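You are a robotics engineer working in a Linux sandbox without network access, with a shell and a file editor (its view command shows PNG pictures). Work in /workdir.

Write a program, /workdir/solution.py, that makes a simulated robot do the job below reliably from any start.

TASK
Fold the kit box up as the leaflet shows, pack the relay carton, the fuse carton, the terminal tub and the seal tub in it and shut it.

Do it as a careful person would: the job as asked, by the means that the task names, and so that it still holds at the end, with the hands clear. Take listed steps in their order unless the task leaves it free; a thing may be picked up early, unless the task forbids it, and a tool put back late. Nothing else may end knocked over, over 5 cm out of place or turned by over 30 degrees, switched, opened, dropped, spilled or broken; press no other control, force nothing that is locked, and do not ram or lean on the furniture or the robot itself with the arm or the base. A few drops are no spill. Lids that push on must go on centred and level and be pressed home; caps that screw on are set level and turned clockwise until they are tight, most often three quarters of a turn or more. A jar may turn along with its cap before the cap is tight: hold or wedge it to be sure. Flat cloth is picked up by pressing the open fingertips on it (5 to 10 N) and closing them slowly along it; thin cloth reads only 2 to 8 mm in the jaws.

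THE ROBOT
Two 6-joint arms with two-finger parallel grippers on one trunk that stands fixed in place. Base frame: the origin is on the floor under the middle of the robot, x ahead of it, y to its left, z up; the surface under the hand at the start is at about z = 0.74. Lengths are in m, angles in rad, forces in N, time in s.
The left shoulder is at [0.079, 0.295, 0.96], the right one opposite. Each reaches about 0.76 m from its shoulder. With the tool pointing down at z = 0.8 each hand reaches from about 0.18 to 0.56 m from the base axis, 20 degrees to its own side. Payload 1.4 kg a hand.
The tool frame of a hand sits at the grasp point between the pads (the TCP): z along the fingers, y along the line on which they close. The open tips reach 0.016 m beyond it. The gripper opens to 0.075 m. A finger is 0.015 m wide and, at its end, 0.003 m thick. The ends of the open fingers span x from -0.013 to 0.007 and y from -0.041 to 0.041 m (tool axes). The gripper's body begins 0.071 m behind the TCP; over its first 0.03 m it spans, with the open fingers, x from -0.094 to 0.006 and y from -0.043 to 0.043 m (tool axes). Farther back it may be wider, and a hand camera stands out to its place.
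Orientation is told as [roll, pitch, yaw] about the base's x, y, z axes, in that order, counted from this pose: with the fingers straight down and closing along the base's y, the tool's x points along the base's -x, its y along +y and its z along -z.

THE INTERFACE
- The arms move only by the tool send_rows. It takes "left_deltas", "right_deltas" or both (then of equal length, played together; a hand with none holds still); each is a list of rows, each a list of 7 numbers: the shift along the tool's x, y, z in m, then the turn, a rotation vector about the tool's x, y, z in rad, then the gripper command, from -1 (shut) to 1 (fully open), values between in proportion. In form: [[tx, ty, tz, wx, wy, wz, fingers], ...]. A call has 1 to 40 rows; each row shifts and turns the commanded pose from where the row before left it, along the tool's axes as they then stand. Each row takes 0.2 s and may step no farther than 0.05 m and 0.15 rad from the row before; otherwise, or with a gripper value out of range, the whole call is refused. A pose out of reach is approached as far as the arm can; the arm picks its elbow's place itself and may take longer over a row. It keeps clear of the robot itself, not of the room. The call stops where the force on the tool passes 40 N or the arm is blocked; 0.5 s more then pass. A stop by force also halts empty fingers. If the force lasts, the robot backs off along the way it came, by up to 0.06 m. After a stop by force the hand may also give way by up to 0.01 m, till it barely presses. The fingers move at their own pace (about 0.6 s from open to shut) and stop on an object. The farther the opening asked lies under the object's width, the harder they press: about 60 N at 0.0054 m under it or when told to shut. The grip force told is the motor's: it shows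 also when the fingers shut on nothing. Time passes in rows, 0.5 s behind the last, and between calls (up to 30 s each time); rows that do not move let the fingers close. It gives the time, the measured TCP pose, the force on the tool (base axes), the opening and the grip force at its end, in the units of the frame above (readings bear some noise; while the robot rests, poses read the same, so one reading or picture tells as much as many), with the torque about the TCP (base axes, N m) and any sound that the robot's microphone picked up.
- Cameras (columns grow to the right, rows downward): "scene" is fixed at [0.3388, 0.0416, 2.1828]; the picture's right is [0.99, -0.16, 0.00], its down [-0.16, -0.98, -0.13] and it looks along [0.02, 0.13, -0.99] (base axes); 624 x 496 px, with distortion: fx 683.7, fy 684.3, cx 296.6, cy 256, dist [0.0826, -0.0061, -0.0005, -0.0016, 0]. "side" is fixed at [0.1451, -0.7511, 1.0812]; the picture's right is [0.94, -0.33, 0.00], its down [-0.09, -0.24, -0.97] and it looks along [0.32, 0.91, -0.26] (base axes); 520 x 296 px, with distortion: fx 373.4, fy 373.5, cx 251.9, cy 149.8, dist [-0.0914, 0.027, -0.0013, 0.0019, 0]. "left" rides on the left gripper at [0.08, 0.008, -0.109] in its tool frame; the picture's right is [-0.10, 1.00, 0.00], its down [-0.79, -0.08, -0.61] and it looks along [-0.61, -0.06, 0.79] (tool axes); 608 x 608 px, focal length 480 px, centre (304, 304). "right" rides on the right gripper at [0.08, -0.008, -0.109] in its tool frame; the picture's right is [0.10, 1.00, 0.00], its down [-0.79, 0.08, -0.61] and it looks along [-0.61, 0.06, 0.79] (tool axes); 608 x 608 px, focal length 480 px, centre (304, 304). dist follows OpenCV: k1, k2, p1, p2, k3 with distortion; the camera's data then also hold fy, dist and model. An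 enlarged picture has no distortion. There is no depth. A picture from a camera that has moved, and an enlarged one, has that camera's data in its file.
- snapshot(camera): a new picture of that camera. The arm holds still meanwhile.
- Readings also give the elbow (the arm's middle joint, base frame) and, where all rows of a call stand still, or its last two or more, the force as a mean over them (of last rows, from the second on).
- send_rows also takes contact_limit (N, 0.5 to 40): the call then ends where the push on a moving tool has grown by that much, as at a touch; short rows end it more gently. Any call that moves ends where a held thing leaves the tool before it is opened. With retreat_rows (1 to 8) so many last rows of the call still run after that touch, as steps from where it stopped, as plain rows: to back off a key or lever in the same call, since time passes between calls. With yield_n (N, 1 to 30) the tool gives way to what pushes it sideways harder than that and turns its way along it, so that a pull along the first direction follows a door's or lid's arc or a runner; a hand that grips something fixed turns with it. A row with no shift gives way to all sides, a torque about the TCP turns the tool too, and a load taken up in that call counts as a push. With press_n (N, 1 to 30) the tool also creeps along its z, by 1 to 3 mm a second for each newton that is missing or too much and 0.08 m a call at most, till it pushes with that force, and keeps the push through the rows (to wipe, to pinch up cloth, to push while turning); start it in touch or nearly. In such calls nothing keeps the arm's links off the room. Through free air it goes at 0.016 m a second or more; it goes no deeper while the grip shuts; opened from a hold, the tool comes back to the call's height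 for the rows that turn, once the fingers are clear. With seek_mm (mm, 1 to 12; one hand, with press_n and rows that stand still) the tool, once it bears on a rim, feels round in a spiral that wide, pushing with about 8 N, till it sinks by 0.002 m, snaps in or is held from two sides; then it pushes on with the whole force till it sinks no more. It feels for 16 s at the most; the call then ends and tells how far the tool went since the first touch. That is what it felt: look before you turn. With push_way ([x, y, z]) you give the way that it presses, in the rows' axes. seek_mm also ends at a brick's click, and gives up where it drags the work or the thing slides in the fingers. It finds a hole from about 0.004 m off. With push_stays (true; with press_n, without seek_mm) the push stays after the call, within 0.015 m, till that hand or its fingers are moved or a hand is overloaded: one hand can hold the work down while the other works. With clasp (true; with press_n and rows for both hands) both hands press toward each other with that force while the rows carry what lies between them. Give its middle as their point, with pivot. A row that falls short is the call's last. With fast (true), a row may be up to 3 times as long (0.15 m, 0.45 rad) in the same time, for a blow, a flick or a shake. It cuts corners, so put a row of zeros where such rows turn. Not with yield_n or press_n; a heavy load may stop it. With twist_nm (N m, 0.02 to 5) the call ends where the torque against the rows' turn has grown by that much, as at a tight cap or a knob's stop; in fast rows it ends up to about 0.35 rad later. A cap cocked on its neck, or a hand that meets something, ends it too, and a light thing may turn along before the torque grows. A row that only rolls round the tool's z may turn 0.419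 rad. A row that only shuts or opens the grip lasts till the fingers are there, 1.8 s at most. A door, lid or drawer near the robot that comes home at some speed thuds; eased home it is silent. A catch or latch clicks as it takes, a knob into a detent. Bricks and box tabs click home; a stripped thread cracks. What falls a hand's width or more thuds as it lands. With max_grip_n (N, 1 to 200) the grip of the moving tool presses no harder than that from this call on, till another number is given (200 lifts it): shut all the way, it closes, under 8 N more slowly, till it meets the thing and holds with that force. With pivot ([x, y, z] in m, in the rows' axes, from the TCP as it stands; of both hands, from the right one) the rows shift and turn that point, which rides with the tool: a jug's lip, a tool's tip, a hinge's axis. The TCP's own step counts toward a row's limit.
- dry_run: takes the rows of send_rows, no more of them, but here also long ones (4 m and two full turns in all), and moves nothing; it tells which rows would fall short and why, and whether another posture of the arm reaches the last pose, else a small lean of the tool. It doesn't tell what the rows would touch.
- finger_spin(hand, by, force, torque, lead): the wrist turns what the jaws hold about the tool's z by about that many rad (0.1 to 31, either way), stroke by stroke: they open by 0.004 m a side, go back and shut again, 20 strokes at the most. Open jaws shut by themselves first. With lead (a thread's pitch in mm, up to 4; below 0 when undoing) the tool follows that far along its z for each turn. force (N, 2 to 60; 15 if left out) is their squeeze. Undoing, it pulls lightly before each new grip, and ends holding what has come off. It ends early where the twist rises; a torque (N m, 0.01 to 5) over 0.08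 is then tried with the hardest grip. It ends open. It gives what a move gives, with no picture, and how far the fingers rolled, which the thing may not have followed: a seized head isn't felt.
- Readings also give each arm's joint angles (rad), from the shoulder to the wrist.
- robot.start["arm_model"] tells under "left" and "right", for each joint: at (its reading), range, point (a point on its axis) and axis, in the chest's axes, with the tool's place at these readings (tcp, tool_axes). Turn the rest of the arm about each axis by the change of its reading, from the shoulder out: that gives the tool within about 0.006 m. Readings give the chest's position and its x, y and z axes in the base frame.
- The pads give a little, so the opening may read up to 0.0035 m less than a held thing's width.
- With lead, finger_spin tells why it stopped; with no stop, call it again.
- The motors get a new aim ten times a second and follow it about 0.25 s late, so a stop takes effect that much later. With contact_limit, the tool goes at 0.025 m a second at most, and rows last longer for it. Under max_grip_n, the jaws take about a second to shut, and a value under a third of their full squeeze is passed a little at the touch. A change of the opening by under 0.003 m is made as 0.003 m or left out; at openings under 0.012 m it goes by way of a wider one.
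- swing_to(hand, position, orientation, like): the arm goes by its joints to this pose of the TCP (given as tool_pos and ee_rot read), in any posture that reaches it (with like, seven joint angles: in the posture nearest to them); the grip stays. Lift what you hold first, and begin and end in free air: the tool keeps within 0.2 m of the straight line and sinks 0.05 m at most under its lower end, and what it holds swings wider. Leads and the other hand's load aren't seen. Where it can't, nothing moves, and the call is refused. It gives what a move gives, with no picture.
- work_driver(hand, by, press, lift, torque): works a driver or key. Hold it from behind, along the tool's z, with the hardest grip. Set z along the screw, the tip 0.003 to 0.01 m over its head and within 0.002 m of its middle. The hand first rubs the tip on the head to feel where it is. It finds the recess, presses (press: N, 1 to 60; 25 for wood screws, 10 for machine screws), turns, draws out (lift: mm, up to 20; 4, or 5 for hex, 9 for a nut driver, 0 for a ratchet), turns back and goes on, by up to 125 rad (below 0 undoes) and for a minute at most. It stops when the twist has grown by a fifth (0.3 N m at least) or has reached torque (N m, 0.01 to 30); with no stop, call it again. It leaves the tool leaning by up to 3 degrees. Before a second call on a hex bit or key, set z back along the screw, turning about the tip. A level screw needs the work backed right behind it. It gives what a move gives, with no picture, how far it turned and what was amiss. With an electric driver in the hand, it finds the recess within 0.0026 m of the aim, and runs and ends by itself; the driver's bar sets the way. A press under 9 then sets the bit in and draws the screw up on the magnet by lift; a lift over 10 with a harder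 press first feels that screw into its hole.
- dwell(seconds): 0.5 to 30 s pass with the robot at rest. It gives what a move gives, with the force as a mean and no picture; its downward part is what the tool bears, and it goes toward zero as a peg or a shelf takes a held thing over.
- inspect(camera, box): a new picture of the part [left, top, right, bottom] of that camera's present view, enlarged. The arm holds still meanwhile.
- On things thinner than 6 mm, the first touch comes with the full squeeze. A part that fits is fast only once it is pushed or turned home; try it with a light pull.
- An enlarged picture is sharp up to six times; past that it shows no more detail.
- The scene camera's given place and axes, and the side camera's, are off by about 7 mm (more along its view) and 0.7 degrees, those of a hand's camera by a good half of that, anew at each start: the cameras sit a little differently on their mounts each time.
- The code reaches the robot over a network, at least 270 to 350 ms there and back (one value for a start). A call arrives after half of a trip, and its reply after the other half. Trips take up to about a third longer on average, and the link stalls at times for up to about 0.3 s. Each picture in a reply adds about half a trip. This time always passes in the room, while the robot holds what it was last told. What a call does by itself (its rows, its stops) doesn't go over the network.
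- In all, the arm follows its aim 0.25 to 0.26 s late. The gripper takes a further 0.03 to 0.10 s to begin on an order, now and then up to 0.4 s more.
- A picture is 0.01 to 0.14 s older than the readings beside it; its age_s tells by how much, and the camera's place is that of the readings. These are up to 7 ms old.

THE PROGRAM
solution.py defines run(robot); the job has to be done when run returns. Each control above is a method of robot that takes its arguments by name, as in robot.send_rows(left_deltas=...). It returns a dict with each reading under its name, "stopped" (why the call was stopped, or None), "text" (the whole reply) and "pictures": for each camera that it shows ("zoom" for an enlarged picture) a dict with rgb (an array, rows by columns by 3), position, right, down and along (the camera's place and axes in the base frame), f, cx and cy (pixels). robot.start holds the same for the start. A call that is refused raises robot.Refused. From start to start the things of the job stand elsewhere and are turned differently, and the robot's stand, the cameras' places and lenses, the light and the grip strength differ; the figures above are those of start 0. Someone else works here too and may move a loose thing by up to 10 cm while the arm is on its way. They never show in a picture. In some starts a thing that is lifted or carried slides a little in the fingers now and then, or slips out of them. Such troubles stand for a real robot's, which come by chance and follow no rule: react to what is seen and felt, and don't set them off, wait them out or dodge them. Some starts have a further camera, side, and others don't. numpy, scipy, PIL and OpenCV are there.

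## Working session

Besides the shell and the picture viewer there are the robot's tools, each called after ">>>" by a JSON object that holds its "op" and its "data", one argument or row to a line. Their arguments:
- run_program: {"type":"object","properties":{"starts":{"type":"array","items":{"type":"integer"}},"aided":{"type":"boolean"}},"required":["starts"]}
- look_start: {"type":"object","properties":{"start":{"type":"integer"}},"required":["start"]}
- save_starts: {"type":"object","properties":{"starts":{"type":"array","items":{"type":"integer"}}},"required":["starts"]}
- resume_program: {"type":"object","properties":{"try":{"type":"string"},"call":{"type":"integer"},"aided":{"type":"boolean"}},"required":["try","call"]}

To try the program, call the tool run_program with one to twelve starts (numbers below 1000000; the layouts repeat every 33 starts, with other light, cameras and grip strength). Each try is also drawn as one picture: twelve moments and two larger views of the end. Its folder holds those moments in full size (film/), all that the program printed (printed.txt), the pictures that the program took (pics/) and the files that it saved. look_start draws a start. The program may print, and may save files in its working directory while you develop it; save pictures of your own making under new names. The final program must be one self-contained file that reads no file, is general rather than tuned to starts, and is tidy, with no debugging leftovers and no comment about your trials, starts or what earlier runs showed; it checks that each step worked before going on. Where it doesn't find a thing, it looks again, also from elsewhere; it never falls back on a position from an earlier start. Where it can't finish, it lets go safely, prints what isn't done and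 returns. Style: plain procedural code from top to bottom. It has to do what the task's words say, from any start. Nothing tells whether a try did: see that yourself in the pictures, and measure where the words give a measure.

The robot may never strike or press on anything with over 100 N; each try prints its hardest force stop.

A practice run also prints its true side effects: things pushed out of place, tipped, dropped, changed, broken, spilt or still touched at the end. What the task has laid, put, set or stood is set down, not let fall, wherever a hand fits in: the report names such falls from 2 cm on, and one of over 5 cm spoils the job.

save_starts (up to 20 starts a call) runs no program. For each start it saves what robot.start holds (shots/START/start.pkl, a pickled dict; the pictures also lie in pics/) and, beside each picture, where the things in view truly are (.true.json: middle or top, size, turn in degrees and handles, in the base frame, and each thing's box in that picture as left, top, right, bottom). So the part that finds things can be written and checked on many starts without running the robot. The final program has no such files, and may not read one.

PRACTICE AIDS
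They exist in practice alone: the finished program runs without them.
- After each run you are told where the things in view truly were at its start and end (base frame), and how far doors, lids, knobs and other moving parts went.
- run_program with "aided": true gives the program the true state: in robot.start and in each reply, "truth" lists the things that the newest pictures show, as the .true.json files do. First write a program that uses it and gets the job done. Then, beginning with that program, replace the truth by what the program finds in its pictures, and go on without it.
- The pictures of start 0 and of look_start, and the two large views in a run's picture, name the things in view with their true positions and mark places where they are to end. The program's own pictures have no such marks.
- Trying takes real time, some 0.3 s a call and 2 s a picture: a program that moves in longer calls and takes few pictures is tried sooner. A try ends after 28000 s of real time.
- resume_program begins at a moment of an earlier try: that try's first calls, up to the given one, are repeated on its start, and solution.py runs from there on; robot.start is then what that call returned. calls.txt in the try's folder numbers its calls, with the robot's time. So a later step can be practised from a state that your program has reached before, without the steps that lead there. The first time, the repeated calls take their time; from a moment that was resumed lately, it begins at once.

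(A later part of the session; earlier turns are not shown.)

```bash
cd /workdir; ls; ls dev tools runs | head -120; wc -l dev/*.py
```

```text
dev
pics
runs
shots
solution.py
start0
tools
view
dev:
__pycache__
box.py
clash.py
core.py
dbg.py
exp.py
fake.py
go.py
items.py
kin.py
main.py
moves.py
steps.py

runs:
003_start1
004_start1
005_start1
006_start1
007_start1
008_start1
009_start24
010_start24
011_start24
012_start24
013_start24
014_start24
015_start24
016_start24
017_start24
018_start24
019_start24
020_start24
021_start24
022_start24
023_start24
024_start24
025_start24
026_start24
027_start24
028_start24
029_start24
030_start24
031_start24
032_start24
033_start24
034_start24
035_start24
036_start24
037_start24
038_start24
039_start24
040_start24
041_start24
042_start24
043_start24
044_start24
045_start24
046_start10
046_start29
046_start3
046_start8
047_start24
048_start24
049_start24
050_start24
051_start24
052_start24
053_start24
054_start24
055_start24
056_start24
057_start24
058_start24
059_start24
060_start24
061_start24
062_start0
062_start1
062_start6
063_start6
064_start0
064_start1
064_start2
064_start26
064_start3
064_start9
065_start2
066_start2
067_start2
068_start0
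068_start1
068_start13
068_start16
068_start3
068_start4
068_start6
068_start9
069_start0
070_start1
070_start11
070_start13
070_start15
070_start16
070_start3
070_start4
070_start5
070_start7
070_start9

tools:
build.py
col.py
evshow.py
evtest.py
fitpose.py
flapsearch.py
fric.py
fric2.py
    83 dev/box.py
    29 dev/clash.py
   947 dev/core.py
   105 dev/dbg.py
    23 dev/exp.py
    78 dev/fake.py
    25 dev/go.py
   265 dev/items.py
    48 dev/kin.py
   132 dev/main.py
   189 dev/moves.py
   531 dev/steps.py
  2455 total
```

```bash
cd /workdir; cat dev/core.py
```

```text
import collections
import contextlib
import re
import types
import cv2
import numpy as np
from scipy.ndimage import map_coordinates
from scipy.spatial import cKDTree
from scipy.spatial.transform import Rotation

S = types.SimpleNamespace()
HANDS = ('left', 'right')
SIGN = {'left': -1, 'right': 1}
OTHER = {'left': 'right', 'right': 'left'}
UP = np.array([0, 0, 1.0])
TABLE = 0.74
MM = 0.001
DEG = np.pi / 180


class Unfinished(Exception):
    """A step could not be done."""


class Lost(Exception):
    """The box is not where, or not as, it was expected, or a hand ran into something."""


# ---------------------------------------------------------------- poses

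def sin(degrees):
    return np.sin(degrees * DEG)


def cos(degrees):
    return np.cos(degrees * DEG)


def rx(a):
    c, s = np.cos(a), np.sin(a)
    return np.array([[1, 0, 0], [0, c, -s], [0, s, c]])


def ry(a):
    c, s = np.cos(a), np.sin(a)
    return np.array([[c, 0, s], [0, 1, 0], [-s, 0, c]])


def rz(a):
    c, s = np.cos(a), np.sin(a)
    return np.array([[c, -s, 0], [s, c, 0], [0, 0, 1]])


def rotmat(v):
    return cv2.Rodrigues(np.array(v, float))[0]


def rotvec(R):
    return Rotation.from_matrix(R).as_rotvec()


def frame(R=np.eye(3), p=(0, 0, 0)):
    M = np.eye(4)
    M[:3, :3], M[:3, 3] = R, p
    return M


def inv(M):
    return frame(M[:3, :3].T, -M[:3, :3].T @ M[:3, 3])


def apply(M, p):
    return np.asarray(p, float) @ M[:3, :3].T + M[:3, 3]


def shifted(M, d):
    return frame(M[:3, :3], M[:3, 3] + d)


def between(A, B, s):
    turn = rotvec(A[:3, :3].T @ B[:3, :3])
    return frame(A[:3, :3] @ rotmat(s * turn), A[:3, 3] + s * (B[:3, 3] - A[:3, 3]))


def apart(A, B):
    return np.linalg.norm(A[:3, 3] - B[:3, 3]), np.linalg.norm(rotvec(A[:3, :3].T @ B[:3, :3]))


def unit(v):
    return v / np.maximum(np.linalg.norm(v, axis=-1, keepdims=True), 1e-12)


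def wrap(a):
    return (a + np.pi) % (2 * np.pi) - np.pi


# ---------------------------------------------------------------- the arms
# Joint angles count from "upper arm upright, forearm level, tool down", alike for both arms.

DOWN = np.diag([-1.0, 1, -1])
SHOULDER = {'left': np.array([0.06, 0.3, 0.96]), 'right': np.array([0.06, -0.3, 0.96])}
Q_LOW = np.array([-2.0, -1.535, -1.535, -3.106, -1.535, -2.059])
Q_HIGH = np.array([2.0, 2.059, 1.483, -0.035, 1.535, 2.059])
UPPER, FORE = 0.264, np.hypot(0.245, 0.06)
WRIST_TO_TCP = np.array([-0.044, 0, -0.1663])
FRICTION_LAG = np.array([0.004, 0.013, 0.008, 0.005, 0.008, 0.006])
STIFFNESS = np.array([72.0, 75, 70, 8.7, 9, 9])
PLAY = 0.003
TIP = frame(p=(0.001, 0, 0.016))


def links(hand, q):
    """Tool pose, and a point and the axis of each joint."""
    R1 = rz(q[0])
    p2 = SHOULDER[hand] + R1 @ [0.02, 0, 0]
    p3 = p2 + R1 @ ry(q[1]) @ [0, 0, UPPER]
    p4 = p3 + R1 @ ry(q[1] + q[2]) @ [0.245, 0, 0.06]
    R4 = R1 @ ry(q[1] + q[2] + q[3])
    wrist = p4 + R4 @ [0, 0, -0.074]
    R6 = R4 @ rx(-q[4]) @ rz(-q[5])
    points = np.array([SHOULDER[hand], p2, p3, p4, wrist, wrist])
    axes = np.array([R1[:, 2], R1[:, 1], R1[:, 1], R1[:, 1], -R4[:, 0], -R6[:, 2]])
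    return frame(R6 @ DOWN, wrist + R6 @ WRIST_TO_TCP), points, axes


def fk(hand, q):
    return links(hand, q)[0]


def ik(hand, M):
    R6 = M[:3, :3] @ DOWN
    w = M[:3, 3] - R6 @ WRIST_TO_TCP - SHOULDER[hand]
    q1 = np.arctan2(w[1], w[0])
    L = rz(-q1) @ R6
    pitch, side, roll = np.arctan2(L[0, 2], L[2, 2]), np.arcsin(np.clip(L[1, 2], -1, 1)), -np.arctan2(L[1, 0], L[1, 1])
    x, z = np.hypot(w[0], w[1]) - 0.02 + 0.074 * np.sin(pitch), w[2] + 0.074 * np.cos(pitch)
    d = np.hypot(x, z)
    q2 = np.arctan2(x, z) - np.arccos(np.clip((UPPER ** 2 + d * d - FORE ** 2) / (2 * UPPER * d), -1, 1))
    elbow = np.arccos(np.clip((UPPER ** 2 + FORE ** 2 - d * d) / (2 * UPPER * FORE), -1, 1))
    q3 = np.pi - elbow - np.arctan2(0.245, 0.06)
    return np.array([q1, q2, q3, pitch - q2 - q3, side, roll])


def push_torques(hand, q, force):
    """The joint torques with which the fingertips push with this force."""
    M, points, axes = links(hand, q)
    return np.cross(axes, apply(M, TIP[:3, 3]) - points) @ force


def weight_torques(hand, q):
    M, points, axes = links(hand, q)
    centres = np.array([(points[1] + points[2]) / 2, (points[2] + points[3]) / 2, points[3], points[4],
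                        apply(M, [-0.044, 0, -0.1])])
    loads = 9.8 * np.array([1.5, 1.0, 0.45, 0.35, 0.8])
    moments = [loads[max(j - 1, 0):] @ (centres[max(j - 1, 0):] - points[j]) for j in range(6)]
    return np.array([m[0] * a[1] - m[1] * a[0] for m, a in zip(moments, axes)])


# ---------------------------------------------------------------- the blank (mm; +y points to the lid)

def mirrored(outline):
    return [(-x, y) for x, y in outline[::-1]]


def both_halves(outline):
    return outline + mirrored(outline)


CARD = 0.003
SIDE = [(86.5, -63.2), (129.3, -63.2), (129.3, 63.2), (86.5, 63.2)]
FRONT_EAR = [(89.3, -63.2), (89.3, -118), (117.3, -118), (127.2, -98.4), (127.2, -63.2)]
BACK_EAR = [(89.3, 63.2), (127.2, 63.2), (127.2, 93.8), (117.3, 113.4), (89.3, 113.4)]
WING = [(82.2, 116), (88.5, 117.3), (95.5, 121.8), (103, 129.7), (110, 141), (116.6, 154.2), (116.6, 212.5), (82.2, 226)]
SLOT = [(29.2, -61.3), (29.2, -56.8), (65.6, -56.8), (65.6, -61.3)]
PANELS = {  # parent, a point of the crease, its axis, outline
    'base': ('base', (0, 0), (0, 0), both_halves([(86.5, -66.5), (86.5, 66.5)])),
    'rside': ('base', (86.5, 0), (0, -1), SIDE),
    'lside': ('base', (-86.5, 0), (0, 1), mirrored(SIDE)),
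    'rfe': ('rside', (0, -63.2), (-1, 0), FRONT_EAR),
    'lfe': ('lside', (0, -63.2), (-1, 0), mirrored(FRONT_EAR)),
    'rbe': ('rside', (0, 63.2), (1, 0), BACK_EAR),
    'lbe': ('lside', (0, 63.2), (1, 0), mirrored(BACK_EAR)),
    'front': ('base', (0, -66.5), (-1, 0), both_halves([(87.6, -109.5), (87.6, -71), (86.3, -66.5)])),
    'top': ('front', (0, -109.5), (-1, 0), both_halves([(83.4, -116.4), (83.4, -109.5)])),
    'inner': ('top', (0, -116.4), (-1, 0), both_halves([(29.9, -156.2), (31.8, -159.2), (62.8, -159.2),
                                                        (64.9, -156.2), (80.5, -156.2), (83.4, -116.4)])),
    'back': ('base', (0, 66.5), (1, 0), both_halves([(86.2, 66.5), (86.2, 109.8)])),
    'lid': ('back', (0, 109.8), (1, 0), both_halves([(82.2, 109.8), (82.2, 232.7)])),
    'rwing': ('lid', (82.2, 0), (0, -1), WING),
    'lwing': ('lid', (-82.2, 0), (0, 1), mirrored(WING)),
    'flap': ('lid', (0, 232.7), (1, 0), both_halves([(77, 232.7), (65.5, 267.3)])),
}
NAMES = list(PANELS)
PARENT = [NAMES.index(p[0]) for p in PANELS.values()]
CREASE_AT = np.array([(*p[1], 0) for p in PANELS.values()]) * MM
CREASE_AXIS = np.array([(*p[2], 0) for p in PANELS.values()], float)
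OUTLINES = [np.array(p[3]) * MM for p in PANELS.values()]
SLOTS = [np.array(SLOT) * MM, np.array(mirrored(SLOT)) * MM]
CARRIED_BY = np.zeros((len(NAMES), len(NAMES)))
for _i in range(1, len(NAMES)):
    CARRIED_BY[_i] = CARRIED_BY[PARENT[_i]]
    CARRIED_BY[_i, _i] = 1


def panel_frames(B, angles):
    """For each panel, the map from the flat blank to the room."""
    F = [B]
    for i in range(1, len(NAMES)):
        R = rotmat(CREASE_AXIS[i] * angles[i - 1])
        F.append(F[PARENT[i]] @ frame(R, CREASE_AT[i] - R @ CREASE_AT[i]))
    return np.array(F)


def rim_points(step):
    panel, point, normal = [], [], []
    for i, outline in list(enumerate(OUTLINES)) + [(0, slot) for slot in SLOTS]:
        for a, b in zip(outline, np.roll(outline, -1, 0)):
            n = max(1, int(np.linalg.norm(b - a) / step))
            along = unit(b - a)
            for s in (np.arange(n) + 0.5) / n:
                panel.append(i)
                point.append([*(a + s * (b - a)), 0])
                normal.append([along[1], -along[0], 0])
    return np.array(panel), np.array(point), np.array(normal)


RIM_PANEL, RIM_POINT, RIM_NORMAL = rim_points(0.002)


def rim_in_room(F):
    return np.einsum('nij,nj->ni', F[RIM_PANEL, :3, :3], RIM_POINT) + F[RIM_PANEL, :3, 3]


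def within(outline, xy):
    a, b = outline[None], np.roll(outline, -1, 0)[None]
    x, y = xy[:, :1], xy[:, 1:2]
    crossing = a[..., 0] + (b[..., 0] - a[..., 0]) * (y - a[..., 1]) / (b[..., 1] - a[..., 1] + 1e-15)
    return (((a[..., 1] > y) != (b[..., 1] > y)) & (x < crossing)).sum(1) % 2 == 1


def first_hit(F, eye, X):
    """Share of the way from the eye to each point at which card is met (inf: none)."""
    best = np.full(len(X), np.inf)
    for i, outline in enumerate(OUTLINES):
        o, d = apply(inv(F[i]), eye), (X - eye) @ F[i, :3, :3]
        low, high = outline.min(0), outline.max(0)
        for z in (-CARD / 2, 0, CARD / 2):
            s = (z - o[2]) / (d[:, 2] + 1e-12)
            xy = o[:2] + s[:, None] * d[:, :2]
            k = np.nonzero((s > 0) & (s < best) & (xy > low).all(1) & (xy < high).all(1))[0]
            k = k[within(outline, xy[k])]
            if i == 0:
                k = k[~(within(SLOTS[0], xy[k]) | within(SLOTS[1], xy[k]))]
            best[k] = s[k]
    return best


# ---------------------------------------------------------------- what is estimated
# One Gaussian holds the box's pose, its fold angles, the scene camera's error and the arms' errors.

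BOX, FOLDS, SCENE = slice(0, 6), slice(6, 20), slice(20, 26)
ARM = {'left': slice(26, 59), 'right': slice(59, 92)}
MOUNT, OFFSET, SAG, SLACK, LENS, WANDER = (slice(0, 6), slice(6, 12), slice(12, 15), slice(15, 21), slice(21, 27),
                                           slice(27, 33))
WANDER_SIGMA = 0.002


def start_estimate():
    mean, sigma = np.zeros(33), np.zeros(33)
    sigma[MOUNT] = [0.02, 0.02, 0.01, 0.01, 0.01, 0.005]
    sigma[OFFSET] = [0.02, 0.02, 0.02, 0.07, 0.04, 0.06]
    mean[SAG], sigma[SAG] = [0, 0.004, 0.008], [0.002, 0.003, 0.006]
    mean[SLACK], sigma[SLACK] = [0.003, 0.001, 0.001, 0.001, 0.002, 0.0015], 0.0012
    sigma[LENS] = [0.003] * 3 + [0.006] * 3
    sigma[WANDER] = WANDER_SIGMA
    S.x = np.r_[0.4, 0, TABLE + CARD / 2, np.zeros(23), mean, mean]
    S.P = np.diag(np.r_[1, 1, 1e-4, 1e-3, 1e-3, 1, [0.003] * 14, [0.006] * 3 + [0.01] * 3, sigma, sigma] ** 2)


def box_pose(x=None):
    x = S.x if x is None else x
    return frame(rotmat([x[3], x[4], 0]) @ rz(x[5]), x[:3])


def fold(name):
    return S.x[5 + NAMES.index(name)] / DEG


def expect(name, degrees, doubt):
    """Forget what is known of a fold, and expect it about here."""
    i = 5 + NAMES.index(name)
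    S.P[i, :] = S.P[:, i] = 0
    S.x[i], S.P[i, i] = degrees * DEG, (doubt * DEG) ** 2


def box_may_have_moved(shift, turn):
    for i, doubt in ((0, shift), (1, shift), (5, turn)):
        S.P[i, i] += doubt ** 2


def joint_errors(e, hand, q, slack):
    sag = np.r_[0, e[SAG], 0, 0] * weight_torques(hand, q)
    return e[OFFSET] + e[WANDER] + sag - e[SLACK] * slack


def mount(e):
    return frame(rotmat(e[MOUNT][3:]), e[MOUNT][:3])


def tool(hand, x=None):
    """Where the tool truly is."""
    e, q = (S.x if x is None else x)[ARM[hand]], S.q[hand]
    return mount(e) @ fk(hand, q + joint_errors(e, hand, q, S.slack[hand]))


def tip(hand):
    """The tool's frame, moved to the middle between the fingertips."""
    return tool(hand) @ TIP


def joints_for(hand, M, slack=np.zeros(6)):
    """The joint readings that truly put the fingertips at M."""
    e = S.x[ARM[hand]]
    true = ik(hand, inv(mount(e)) @ M @ inv(TIP))
    return true - joint_errors(e, hand, true - e[OFFSET], slack)


def camera_pose(camera, picture, x):
    u, _, v = np.linalg.svd(np.stack([picture['right'], picture['down'], picture['along']], 1))
    told = frame(u @ v, picture['position'])
    if camera == 'scene':
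        return told @ frame(rotmat(x[SCENE][3:]), x[SCENE][:3])
    lens = x[ARM[camera]][LENS]
    return tool(camera, x) @ CAMERA_ON_TOOL[camera] @ frame(rotmat(lens[3:]), lens[:3])


def camera_on_tool(side):
    along = unit(np.array([-0.6092, -0.0596 * side, 0.7908]))
    right = unit(np.cross([0, 0, 1], along)) * -1
    return frame(np.stack([right, np.cross(along, right), along], 1), [0.0801, 0.0078 * side, -0.1092])


CAMERA_ON_TOOL = {'left': camera_on_tool(1), 'right': camera_on_tool(-1)}


def camera_jacobian(camera, picture, x):
    C, J = camera_pose(camera, picture, x), np.zeros((6, len(x)))
    block = SCENE if camera == 'scene' else ARM[camera]
    for i in range(block.start, block.stop):
        moved = x.copy()
        moved[i] += 1e-5
        D = camera_pose(camera, picture, moved)
        W = D[:3, :3] @ C[:3, :3].T
        J[:, i] = np.r_[D[:3, 3] - C[:3, 3], W[2, 1], W[0, 2], W[1, 0]] / 1e-5
    return J


def project(picture, C, X):
    c = (X - C[:3, 3]) @ C[:3, :3]
    z = np.maximum(c[..., 2], 1e-3)
    x, y = c[..., 0] / z, c[..., 1] / z
    if 'dist' in picture:
        k1, k2, p1, p2, k3 = picture['dist']
        r = np.minimum(x * x + y * y, 1.5)
        g = 1 + r * (k1 + r * (k2 + r * k3))
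        x, y = x * g + 2 * p1 * x * y + p2 * (r + 2 * x * x), y * g + p1 * (r + 2 * y * y) + 2 * p2 * x * y
    return np.stack([picture['cx'] + picture['f'] * x, picture['cy'] + picture.get('fy', picture['f']) * y], -1) - 0.5


def fuse(H, residual):
    """Kalman update with residuals that are scaled to unit noise."""
    gain = S.P @ H.T @ np.linalg.inv(H @ S.P @ H.T + np.eye(len(H)))
    S.x = S.x + gain @ residual
    S.P = S.P - gain @ H @ S.P
    S.P = (S.P + S.P.T) / 2


# ---------------------------------------------------------------- pictures

def hues(camera, picture):
    """Smoothed picture, its log red/green and blue/green with the colour cast taken out, and its brightness."""
    image = cv2.GaussianBlur(picture['rgb'].astype(np.float32), (0, 0), 0.8)
    red, blue = (np.log((image[..., k] + 4) / (image[..., 1] + 4)) for k in (0, 2))
    bench = (red < -0.13) & (red > -0.42) & (abs(blue + 0.17) < 0.2) & (image[..., 1] > 55)
    if bench.mean() > 0.08:
        S.cast[camera] = np.median(red[bench]) + 0.25, np.median(blue[bench]) + 0.18, np.median(image[..., 1][bench])
    cast = S.cast.get(camera, (0, 0, 100))
    return image, red - cast[0], blue - cast[1], image[..., 1] / cast[2]


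def gripper_parts(width):
    """The gripper as convex lumps of points in the tool's frame."""
    def lump(xs, ys, zs):
        return np.array([(x, y, z) for x in xs for y in ys for z in zs], float)
    parts = [lump((-101, 7), (-44, 44), (-66, -92)), lump((-76, -12), (-32, 32), (-92, -200)),
             lump((-15, 100), (-22, 22), (-112, -140))]
    cuts = [(16, -5, 2.2), (-12, -30, 7), (-30, -46, 13), (-44, -62, 19), (-57, -96, 27), (-68, -98, 33)]
    for side in (-1, 1):
        inner = side * width / MM / 2
        for pair in zip(cuts, cuts[1:]):
            parts.append(np.vstack([lump((x, 7), (inner, inner + side * thick), (z,)) for z, x, thick in pair]))
    return [part * MM for part in parts]


def hands_mask(camera, picture, C):
    mask = np.zeros(picture['rgb'].shape[:2], np.uint8)
    for hand in HANDS:
        parts = gripper_parts(S.now[hand + '_gripper_width'])
< truncated lines 409-629 >
...ames), 2):
        costs = {}
        for degrees in (fold(name), *range(0, 121, 8)):
            x = S.x.copy()
            x[5 + NAMES.index(name)] = degrees * DEG
            costs[degrees] = contradiction(x, *sights) + 2 * abs(degrees - fold(name))
        expect(name, min(costs, key=costs.get), 6)


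def look(camera, *doubtful):
    """Update the estimate from a new picture, if it can be made to agree with that. Gives whether it can."""
    picture = take_close(apply(box_pose(), [0, 0.05, 0]), 0.24) if camera == 'scene' else take(camera)
    x, P = S.x.copy(), S.P.copy()
    for wary in (1, 2):
        if absorb(camera, picture, wary) and contradiction(S.x, *evidence(camera, picture)) < 150 * wary:
            return True
        S.x, S.P = x.copy(), P.copy()
        if wary == 1:
            guess_folds(doubtful, evidence(camera, picture))
            S.P[FOLDS, FOLDS] += np.diag(np.where(abs(S.x[FOLDS]) > 5 * DEG, 3 * DEG, 0) ** 2)
            box_may_have_moved(0.005, 0.04)
            if camera in ARM:
                S.P[ARM[camera], ARM[camera]][WANDER, WANDER] += np.eye(6) * 0.006 ** 2
    return False


def look_before(hand):
    """Look at the box with a hand's camera before that hand touches it."""
    if not look(hand):
        raise Lost('the box is not as expected')


def search_box(turn):
    """Search the whole bench for the box as it is folded, turned by up to so many degrees from where it was."""
    half, picture = 95, take('scene')
    _, red, blue, light = hues('scene', picture)
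    votes = plan_view('scene', picture, card_mask(red, blue, light) * 1.0 - ((red < -0.12) & (light > 0.4)))
    votes[stand_gaps(PLAN.reshape(-1, 3)).reshape(votes.shape) == 0] = 0
    eye, best = np.array(picture['position']), (-np.inf,)
    for yaw in S.x[5] + np.arange(-turn, turn, 3) * DEG:
        shape = np.zeros((2 * half + 1,) * 2, np.float32)
        for F, outline in zip(panel_frames(frame(rz(yaw), S.x[:3]), S.x[FOLDS]), OUTLINES):
            points = apply(F, np.c_[outline, np.zeros(len(outline))]) - eye
            shadow = eye + points * (TABLE - eye[2]) / points[:, 2:] - S.x[:3]
            cv2.fillPoly(shape, [(shadow[:, :2] / CELL + half).round().astype(np.int32)], 1)
        shape = 2 * shape - cv2.dilate(shape, np.ones((11, 11)))
        _, score, _, where = cv2.minMaxLoc(cv2.matchTemplate(votes, shape / abs(shape).sum(), cv2.TM_CCORR))
        best = max(best, (score, *PLAN[where[1] + half, where[0] + half, :2], wrap(yaw)))
    for i, value, doubt in zip((0, 1, 5), best[1:], (0.02, 0.02, 0.1)):
        S.P[i, :] = S.P[:, i] = 0
        S.x[i], S.P[i, i] = value, doubt ** 2


def absorb_fingertips(hand, picture):
    """Tie the hand camera to the open fingertips that it sees."""
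    image = cv2.GaussianBlur(picture['rgb'].astype(np.float32).max(2), (0, 0), 0.8)
    rows, residual = [], []
    for side in (-1, 1):
        corner = np.array([0.0063, side * (S.now[hand + '_gripper_width'] / 2 + 0.0011), 0.0154])

        def pixel(lens):
            return project(picture, CAMERA_ON_TOOL[hand] @ frame(rotmat(lens[3:]), lens[:3]), corner)
        lens = S.x[ARM[hand]][LENS]
        left, top = (pixel(np.zeros(6)) - [60, 55]).astype(int)
        window = image[top:top + 130, left:left + 120]
        level = (np.percentile(window, 8) + np.percentile(window, 70)) / 2
        dark = cv2.morphologyEx((window < level).astype(np.uint8), cv2.MORPH_OPEN, np.ones((3, 3)))
        _, labels, stats, _ = cv2.connectedComponentsWithStats(dark)
        ys, xs = np.nonzero(labels == 1 + stats[1:, cv2.CC_STAT_AREA].argmax())
        if not 5 < ys.min() < 110 or not 15 < (ys == ys.min() + 20).sum() < 40:
            return False
        seen = np.array([left + xs[ys < ys.min() + 4].mean(), top + ys.min()])
        H = np.zeros((2, len(S.x)))
        H[:, ARM[hand]][:, LENS] = np.stack([(pixel(lens + 1e-5 * e) - pixel(lens)) / 1e-5 for e in np.eye(6)], 1)
        rows.append(H / 0.6)
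        residual.append((seen - pixel(lens)) / 0.6)
    H, residual = np.vstack(rows), np.concatenate(residual)
    if residual @ np.linalg.solve(H @ S.P @ H.T + np.eye(4), residual) > 25:
        return False
    fuse(H, residual)
    return True


# ---------------------------------------------------------------- moving

def told_pose(reply, hand):
    return frame(Rotation.from_euler('xyz', reply[hand + '_ee_rot']).as_matrix() @ DOWN, reply[hand + '_tool_pos'])


def note(reply):
    """Take over the readings of a reply."""
    if 'left_tool_pos' not in reply:
        return
    S.now = reply
    S.heard += reply.get('heard') or ''
    for hand in HANDS:
        q = ik(hand, told_pose(reply, hand))
        moved = q - S.q[hand]
        S.q[hand] = q
        S.slack[hand] = np.clip(S.slack[hand] + moved / PLAY, -1, 1)
        keep = np.exp(-abs(moved).sum() / 0.5)
        i = np.arange(len(S.x))[ARM[hand]][WANDER]
        S.x[i] *= keep
        S.P[i, :] *= keep
        S.P[:, i] *= keep
        S.P[i, i] += (1 - keep ** 2) * WANDER_SIGMA ** 2


def begin(robot):
    S.robot, S.now, S.scene = robot, robot.start, robot.start['pictures']['scene']
    S.rng, S.cast, S.heard = np.random.default_rng(0), {}, ''
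    S.items, S.stand, S.edge = {}, frame(p=(9, 0, TABLE)), 0
    S.calibrated = {hand: False for hand in HANDS}
    S.aim = {hand: told_pose(robot.start, hand) for hand in HANDS}
    S.q = {hand: ik(hand, S.aim[hand]) for hand in HANDS}
    S.slack = {hand: np.zeros(6) for hand in HANDS}
    S.goal, S.width, S.adrift = {}, {hand: 75 for hand in HANDS}, set()
    start_estimate()


def play(aims, rest=0, **options):
    """Send each hand through its list of (commanded tool pose, opening)."""
    tracks = {hand: [] for hand in aims}
    count = max(len(steps) for steps in aims.values())
    steps = {hand: [(S.aim[hand], 0)] + aims[hand] + aims[hand][-1:] * (count - len(aims[hand])) for hand in aims}
    for k in range(count):
        gaps = [apart(steps[hand][k][0], steps[hand][k + 1][0]) for hand in aims]
        n = int(max(max(d / 0.048, a / 0.14) for d, a in gaps)) + 1
        for hand in aims:
            (A, _), (B, width) = steps[hand][k:k + 2]
            tracks[hand] += [(between(A, B, (i + 1) / n), width) for i in range(n)]
    tracks = {hand: track + track[-1:] * rest for hand, track in tracks.items()}
    for first in range(0, len(next(iter(tracks.values()))), 40):
        rows = {}
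        for hand, track in tracks.items():
            rows[hand + '_deltas'] = []
            for M, width in track[first:first + 40]:
                D = inv(S.aim[hand]) @ M
                rows[hand + '_deltas'].append([float(v) for v in (*D[:3, 3], *rotvec(D[:3, :3]), width / 37.5 - 1)])
                S.aim[hand], S.width[hand] = M, width
        reply = S.robot.send_rows(**rows, **options)
        note(reply)
        for hand, track in tracks.items():
            lag = ik(hand, S.aim[hand]) - S.q[hand]
            way = np.array([ik(hand, M) for M, _ in track[first:first + 40]])
            S.slack[hand] = np.where(np.ptp(way, axis=0) > 0.03, np.clip(lag / FRICTION_LAG * 2, -1, 1), S.slack[hand])
        stopped = reply['stopped'] or ''
        left_over = {hand: [(S.aim[hand], S.width[hand])] for hand in HANDS}
        for hand in HANDS:
            if stopped or hand + ' hand out of reach' in reply['text']:
                S.aim[hand] = told_pose(reply, hand)
                S.adrift.add(hand)
        if 'left the tool' in stopped:
            row = first + int(re.search(r'row (\d+)', stopped).group(1))
            left_over.update({hand: track[row - 1:] for hand, track in tracks.items()})
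            return play(left_over, **options)
        if stopped or 'out of reach' in reply['text']:
            S.goal = {hand: goal for hand, goal in S.goal.items() if hand not in aims and not stopped}
            if stopped:
                raise Lost(stopped)
            return


def anchor(hand):
    """A stop leaves the commanded pose in doubt; in free air, command it afresh."""
    if hand in S.adrift:
        R, position = S.aim[hand][:3, :3], S.aim[hand][:3, 3]
        with contextlib.suppress(S.robot.Refused):
            note(S.robot.swing_to(hand=hand, position=position.tolist(), like=S.now[hand + '_joint angles'],
                                  orientation=Rotation.from_matrix(R @ DOWN).as_euler('xyz').tolist()))
            S.adrift.remove(hand)


Step = collections.namedtuple('Step', 'pose width force', defaults=[np.zeros(3)])


def present(hand):
    return S.goal.get(hand, Step(tip(hand), S.width[hand]))


def follow(paths, speed=0.15, turn=0.6, rest=1, **options):
    """Lead the fingertips along straight lines through the given steps, making up for the joints' friction and give."""
    count = max(len(path) for path in paths.values())
    corners = {hand: [present(hand)] + path + path[-1:] * (count - len(path)) for hand, path in paths.items()}
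    dense = {hand: [] for hand in paths}
    for k in range(count):
        seconds = 0
        for A, B in (c[k:k + 2] for c in corners.values()):
            far, angle = apart(A.pose, B.pose)
            seconds = max(seconds, far / speed, angle / turn, np.linalg.norm(B.force - A.force) / 20,
                          abs(B.width - A.width) / 100)
        n = int(seconds / 0.2) + 1
        for hand, c in corners.items():
            A, B = c[k:k + 2]
            dense[hand] += [Step(between(A.pose, B.pose, s), A.width + s * (B.width - A.width), A.force + s * (B.force - A.force))
                            for s in np.arange(1, n + 1) / n]
    aims = {}
    for hand, path in dense.items():
        before, lead, aims[hand] = joints_for(hand, corners[hand][0].pose), S.slack[hand].copy(), []
        for step in path:
            q = joints_for(hand, step.pose)
            lead = np.clip(lead + (q - before) / 0.002, -1, 1)
            give = push_torques(hand, q, step.force) / STIFFNESS
            aims[hand].append((fk(hand, q + give + lead * (FRICTION_LAG + S.x[ARM[hand]][SLACK])), np.clip(step.width, 0, 75)))
            before = q
        S.goal[hand] = path[-1]
    play(aims, rest, **options)


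def settle(hands, tolerance=0.0008, rounds=5):
    """Nudge the joints until the fingertips rest at their goals. Gives the largest distance left."""
    for k in range(rounds + 1):
        misses = {hand: apart(tip(hand), present(hand).pose)[0] for hand in hands}
        aims = {}
        for hand in hands:
            if misses[hand] > tolerance:
                need = joints_for(hand, present(hand).pose, S.slack[hand]) - S.q[hand]
                lag = ik(hand, S.aim[hand]) - S.q[hand]
                way = np.sign(need)
                unstick = np.clip(0.8 * FRICTION_LAG - way * lag, 0, 1.6 * FRICTION_LAG) + (1 - way * S.slack[hand]) * S.x[ARM[hand]][SLACK]
                aims[hand] = [(fk(hand, S.q[hand] + lag + need + way * unstick * (abs(need) > 0.0015)), S.width[hand])]
        if not aims or k == rounds:
            return max(misses.values())
        play(aims, 1)


def set_grip(hand, width, **options):
    S.goal[hand] = present(hand)._replace(width=width)
    play({hand: [(S.aim[hand], width)]}, **options)


def attitude(camera, lean_to=0.0, lean=0.0):
    """Fingers down with the hand camera towards one bearing, then the hand leant towards another (degrees)."""
    axis = np.array([-np.sin(lean_to * DEG), np.cos(lean_to * DEG), 0])
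    return rotmat(axis * lean * DEG) @ rz((camera - 180) * DEG) @ DOWN


def place_of(x, y, yaw):
    return frame(rz(yaw * DEG), [x, y, TABLE])


def box_place():
    return place_of(S.x[0], S.x[1], S.x[5] / DEG)


def at(x, y, z, R):
    """A fingertip pose over the box: mm in the box's axes, z above the bench."""
    return box_place() @ frame(R, np.array([x, y, z]) * MM)


def hand_points(M, width):
    """Points spread over the gripper with its fingertips at M."""
    shares = np.array([0, 0.25, 0.5])[:, None, None, None]
    lumps = [(part[None] + shares * (part[:, None] - part[None])).reshape(-1, 3) for part in gripper_parts(width * MM)]
    return apply(M @ inv(TIP), np.vstack(lumps))


def room_gap(points):
    """How far these points stay from the leaflet's stand and from the robot's body."""
    body = np.hypot(np.maximum(points[:, 0] - 0.16, 0), np.maximum(points[:, 2] - 0.87, 0))
    return min(stand_gaps(points).min(), body.min())


def joint_room(hand, M):
    """How far (rad) the arm is from its nearest limit with the fingertips at M."""
    q = joints_for(hand, M)
    return min((q - Q_LOW).min(), (Q_HIGH - q).min(), q[2] + 1.05)


def travel(hand, *goals, speed=0.18):
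    """Go along straight lines, turning the hand the way round that the wrist allows."""
    path, before = [], present(hand)
    for goal in goals:
        A, B = joints_for(hand, before.pose), joints_for(hand, goal.pose)
        for s in (1 / 3, 2 / 3) if abs(A - B).max() > 1 else ():
            halfway = frame(fk(hand, A + s * (B - A))[:3, :3], between(before.pose, goal.pose, s)[:3, 3])
            path.append(Step(halfway, before.width + s * (goal.width - before.width)))
        path.append(goal)
        before = goal
    follow({hand: path}, speed, 0.7)


def withdraw(*hands):
    """Take hands back to the robot, out of the way and out of the view from above."""
    for hand in hands:
        goal = frame(attitude(-SIGN[hand] * 110), [0.2, -SIGN[hand] * 0.31, TABLE + 0.18])
        M, width, _ = present(hand)
        raised = shifted(M, UP * max(TABLE + 0.1 - M[2, 3], 0))
        while joint_room(hand, raised) < 0 and apart(raised, M)[0] < 0.12:
            raised = shifted(raised, 0.01 * unit(SHOULDER[hand] - raised[:3, 3]))
        if apart(M, goal)[0] > 0.01:
            travel(hand, Step(raised, width), Step(goal, 75), speed=0.22)
        anchor(hand)


def release(*hands):
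    """Take the force off hands, lower what they carry till it rests, open their fingers and back them off a little."""
    S.goal.clear()
    for hand in hands:
        M, width = tip(hand), S.now[hand + '_gripper_width'] / MM
        if S.width[hand] == 0 and width > 15:
            with contextlib.suppress(Lost):
                follow({hand: [Step(shifted(M, UP * (TABLE + 0.004 - M[2, 3])), 0)]}, contact_limit=10)
        follow({hand: [Step(tip(hand), S.width[hand])]})
    for hand in hands:
        M, width = tip(hand), max(S.now[hand + '_gripper_width'] / MM + 10, 20)
        set_grip(hand, min(width, 75), rest=3, max_grip_n=200)
        follow({hand: [Step(M @ frame(p=(0, 0, -0.035)), width)]}, 0.08)


def look_out(hand, point):
    """A picture of the bench about a point from a hand's camera."""
    out = (point - SHOULDER[hand]) * [1, 1, 0]
    place = SHOULDER[hand] + unit(out) * np.clip(np.linalg.norm(out) - 0.04, 0.2, 0.4)
    M = frame(attitude(np.arctan2(-out[1], -out[0]) / DEG), [place[0], place[1], TABLE + 0.17])
    while stand_gaps(hand_points(M, 75)).min() < 0.04:
        M = shifted(M, -0.01 * unit(out))
    travel(hand, Step(M, 75), speed=0.22)
    return take(hand)
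```

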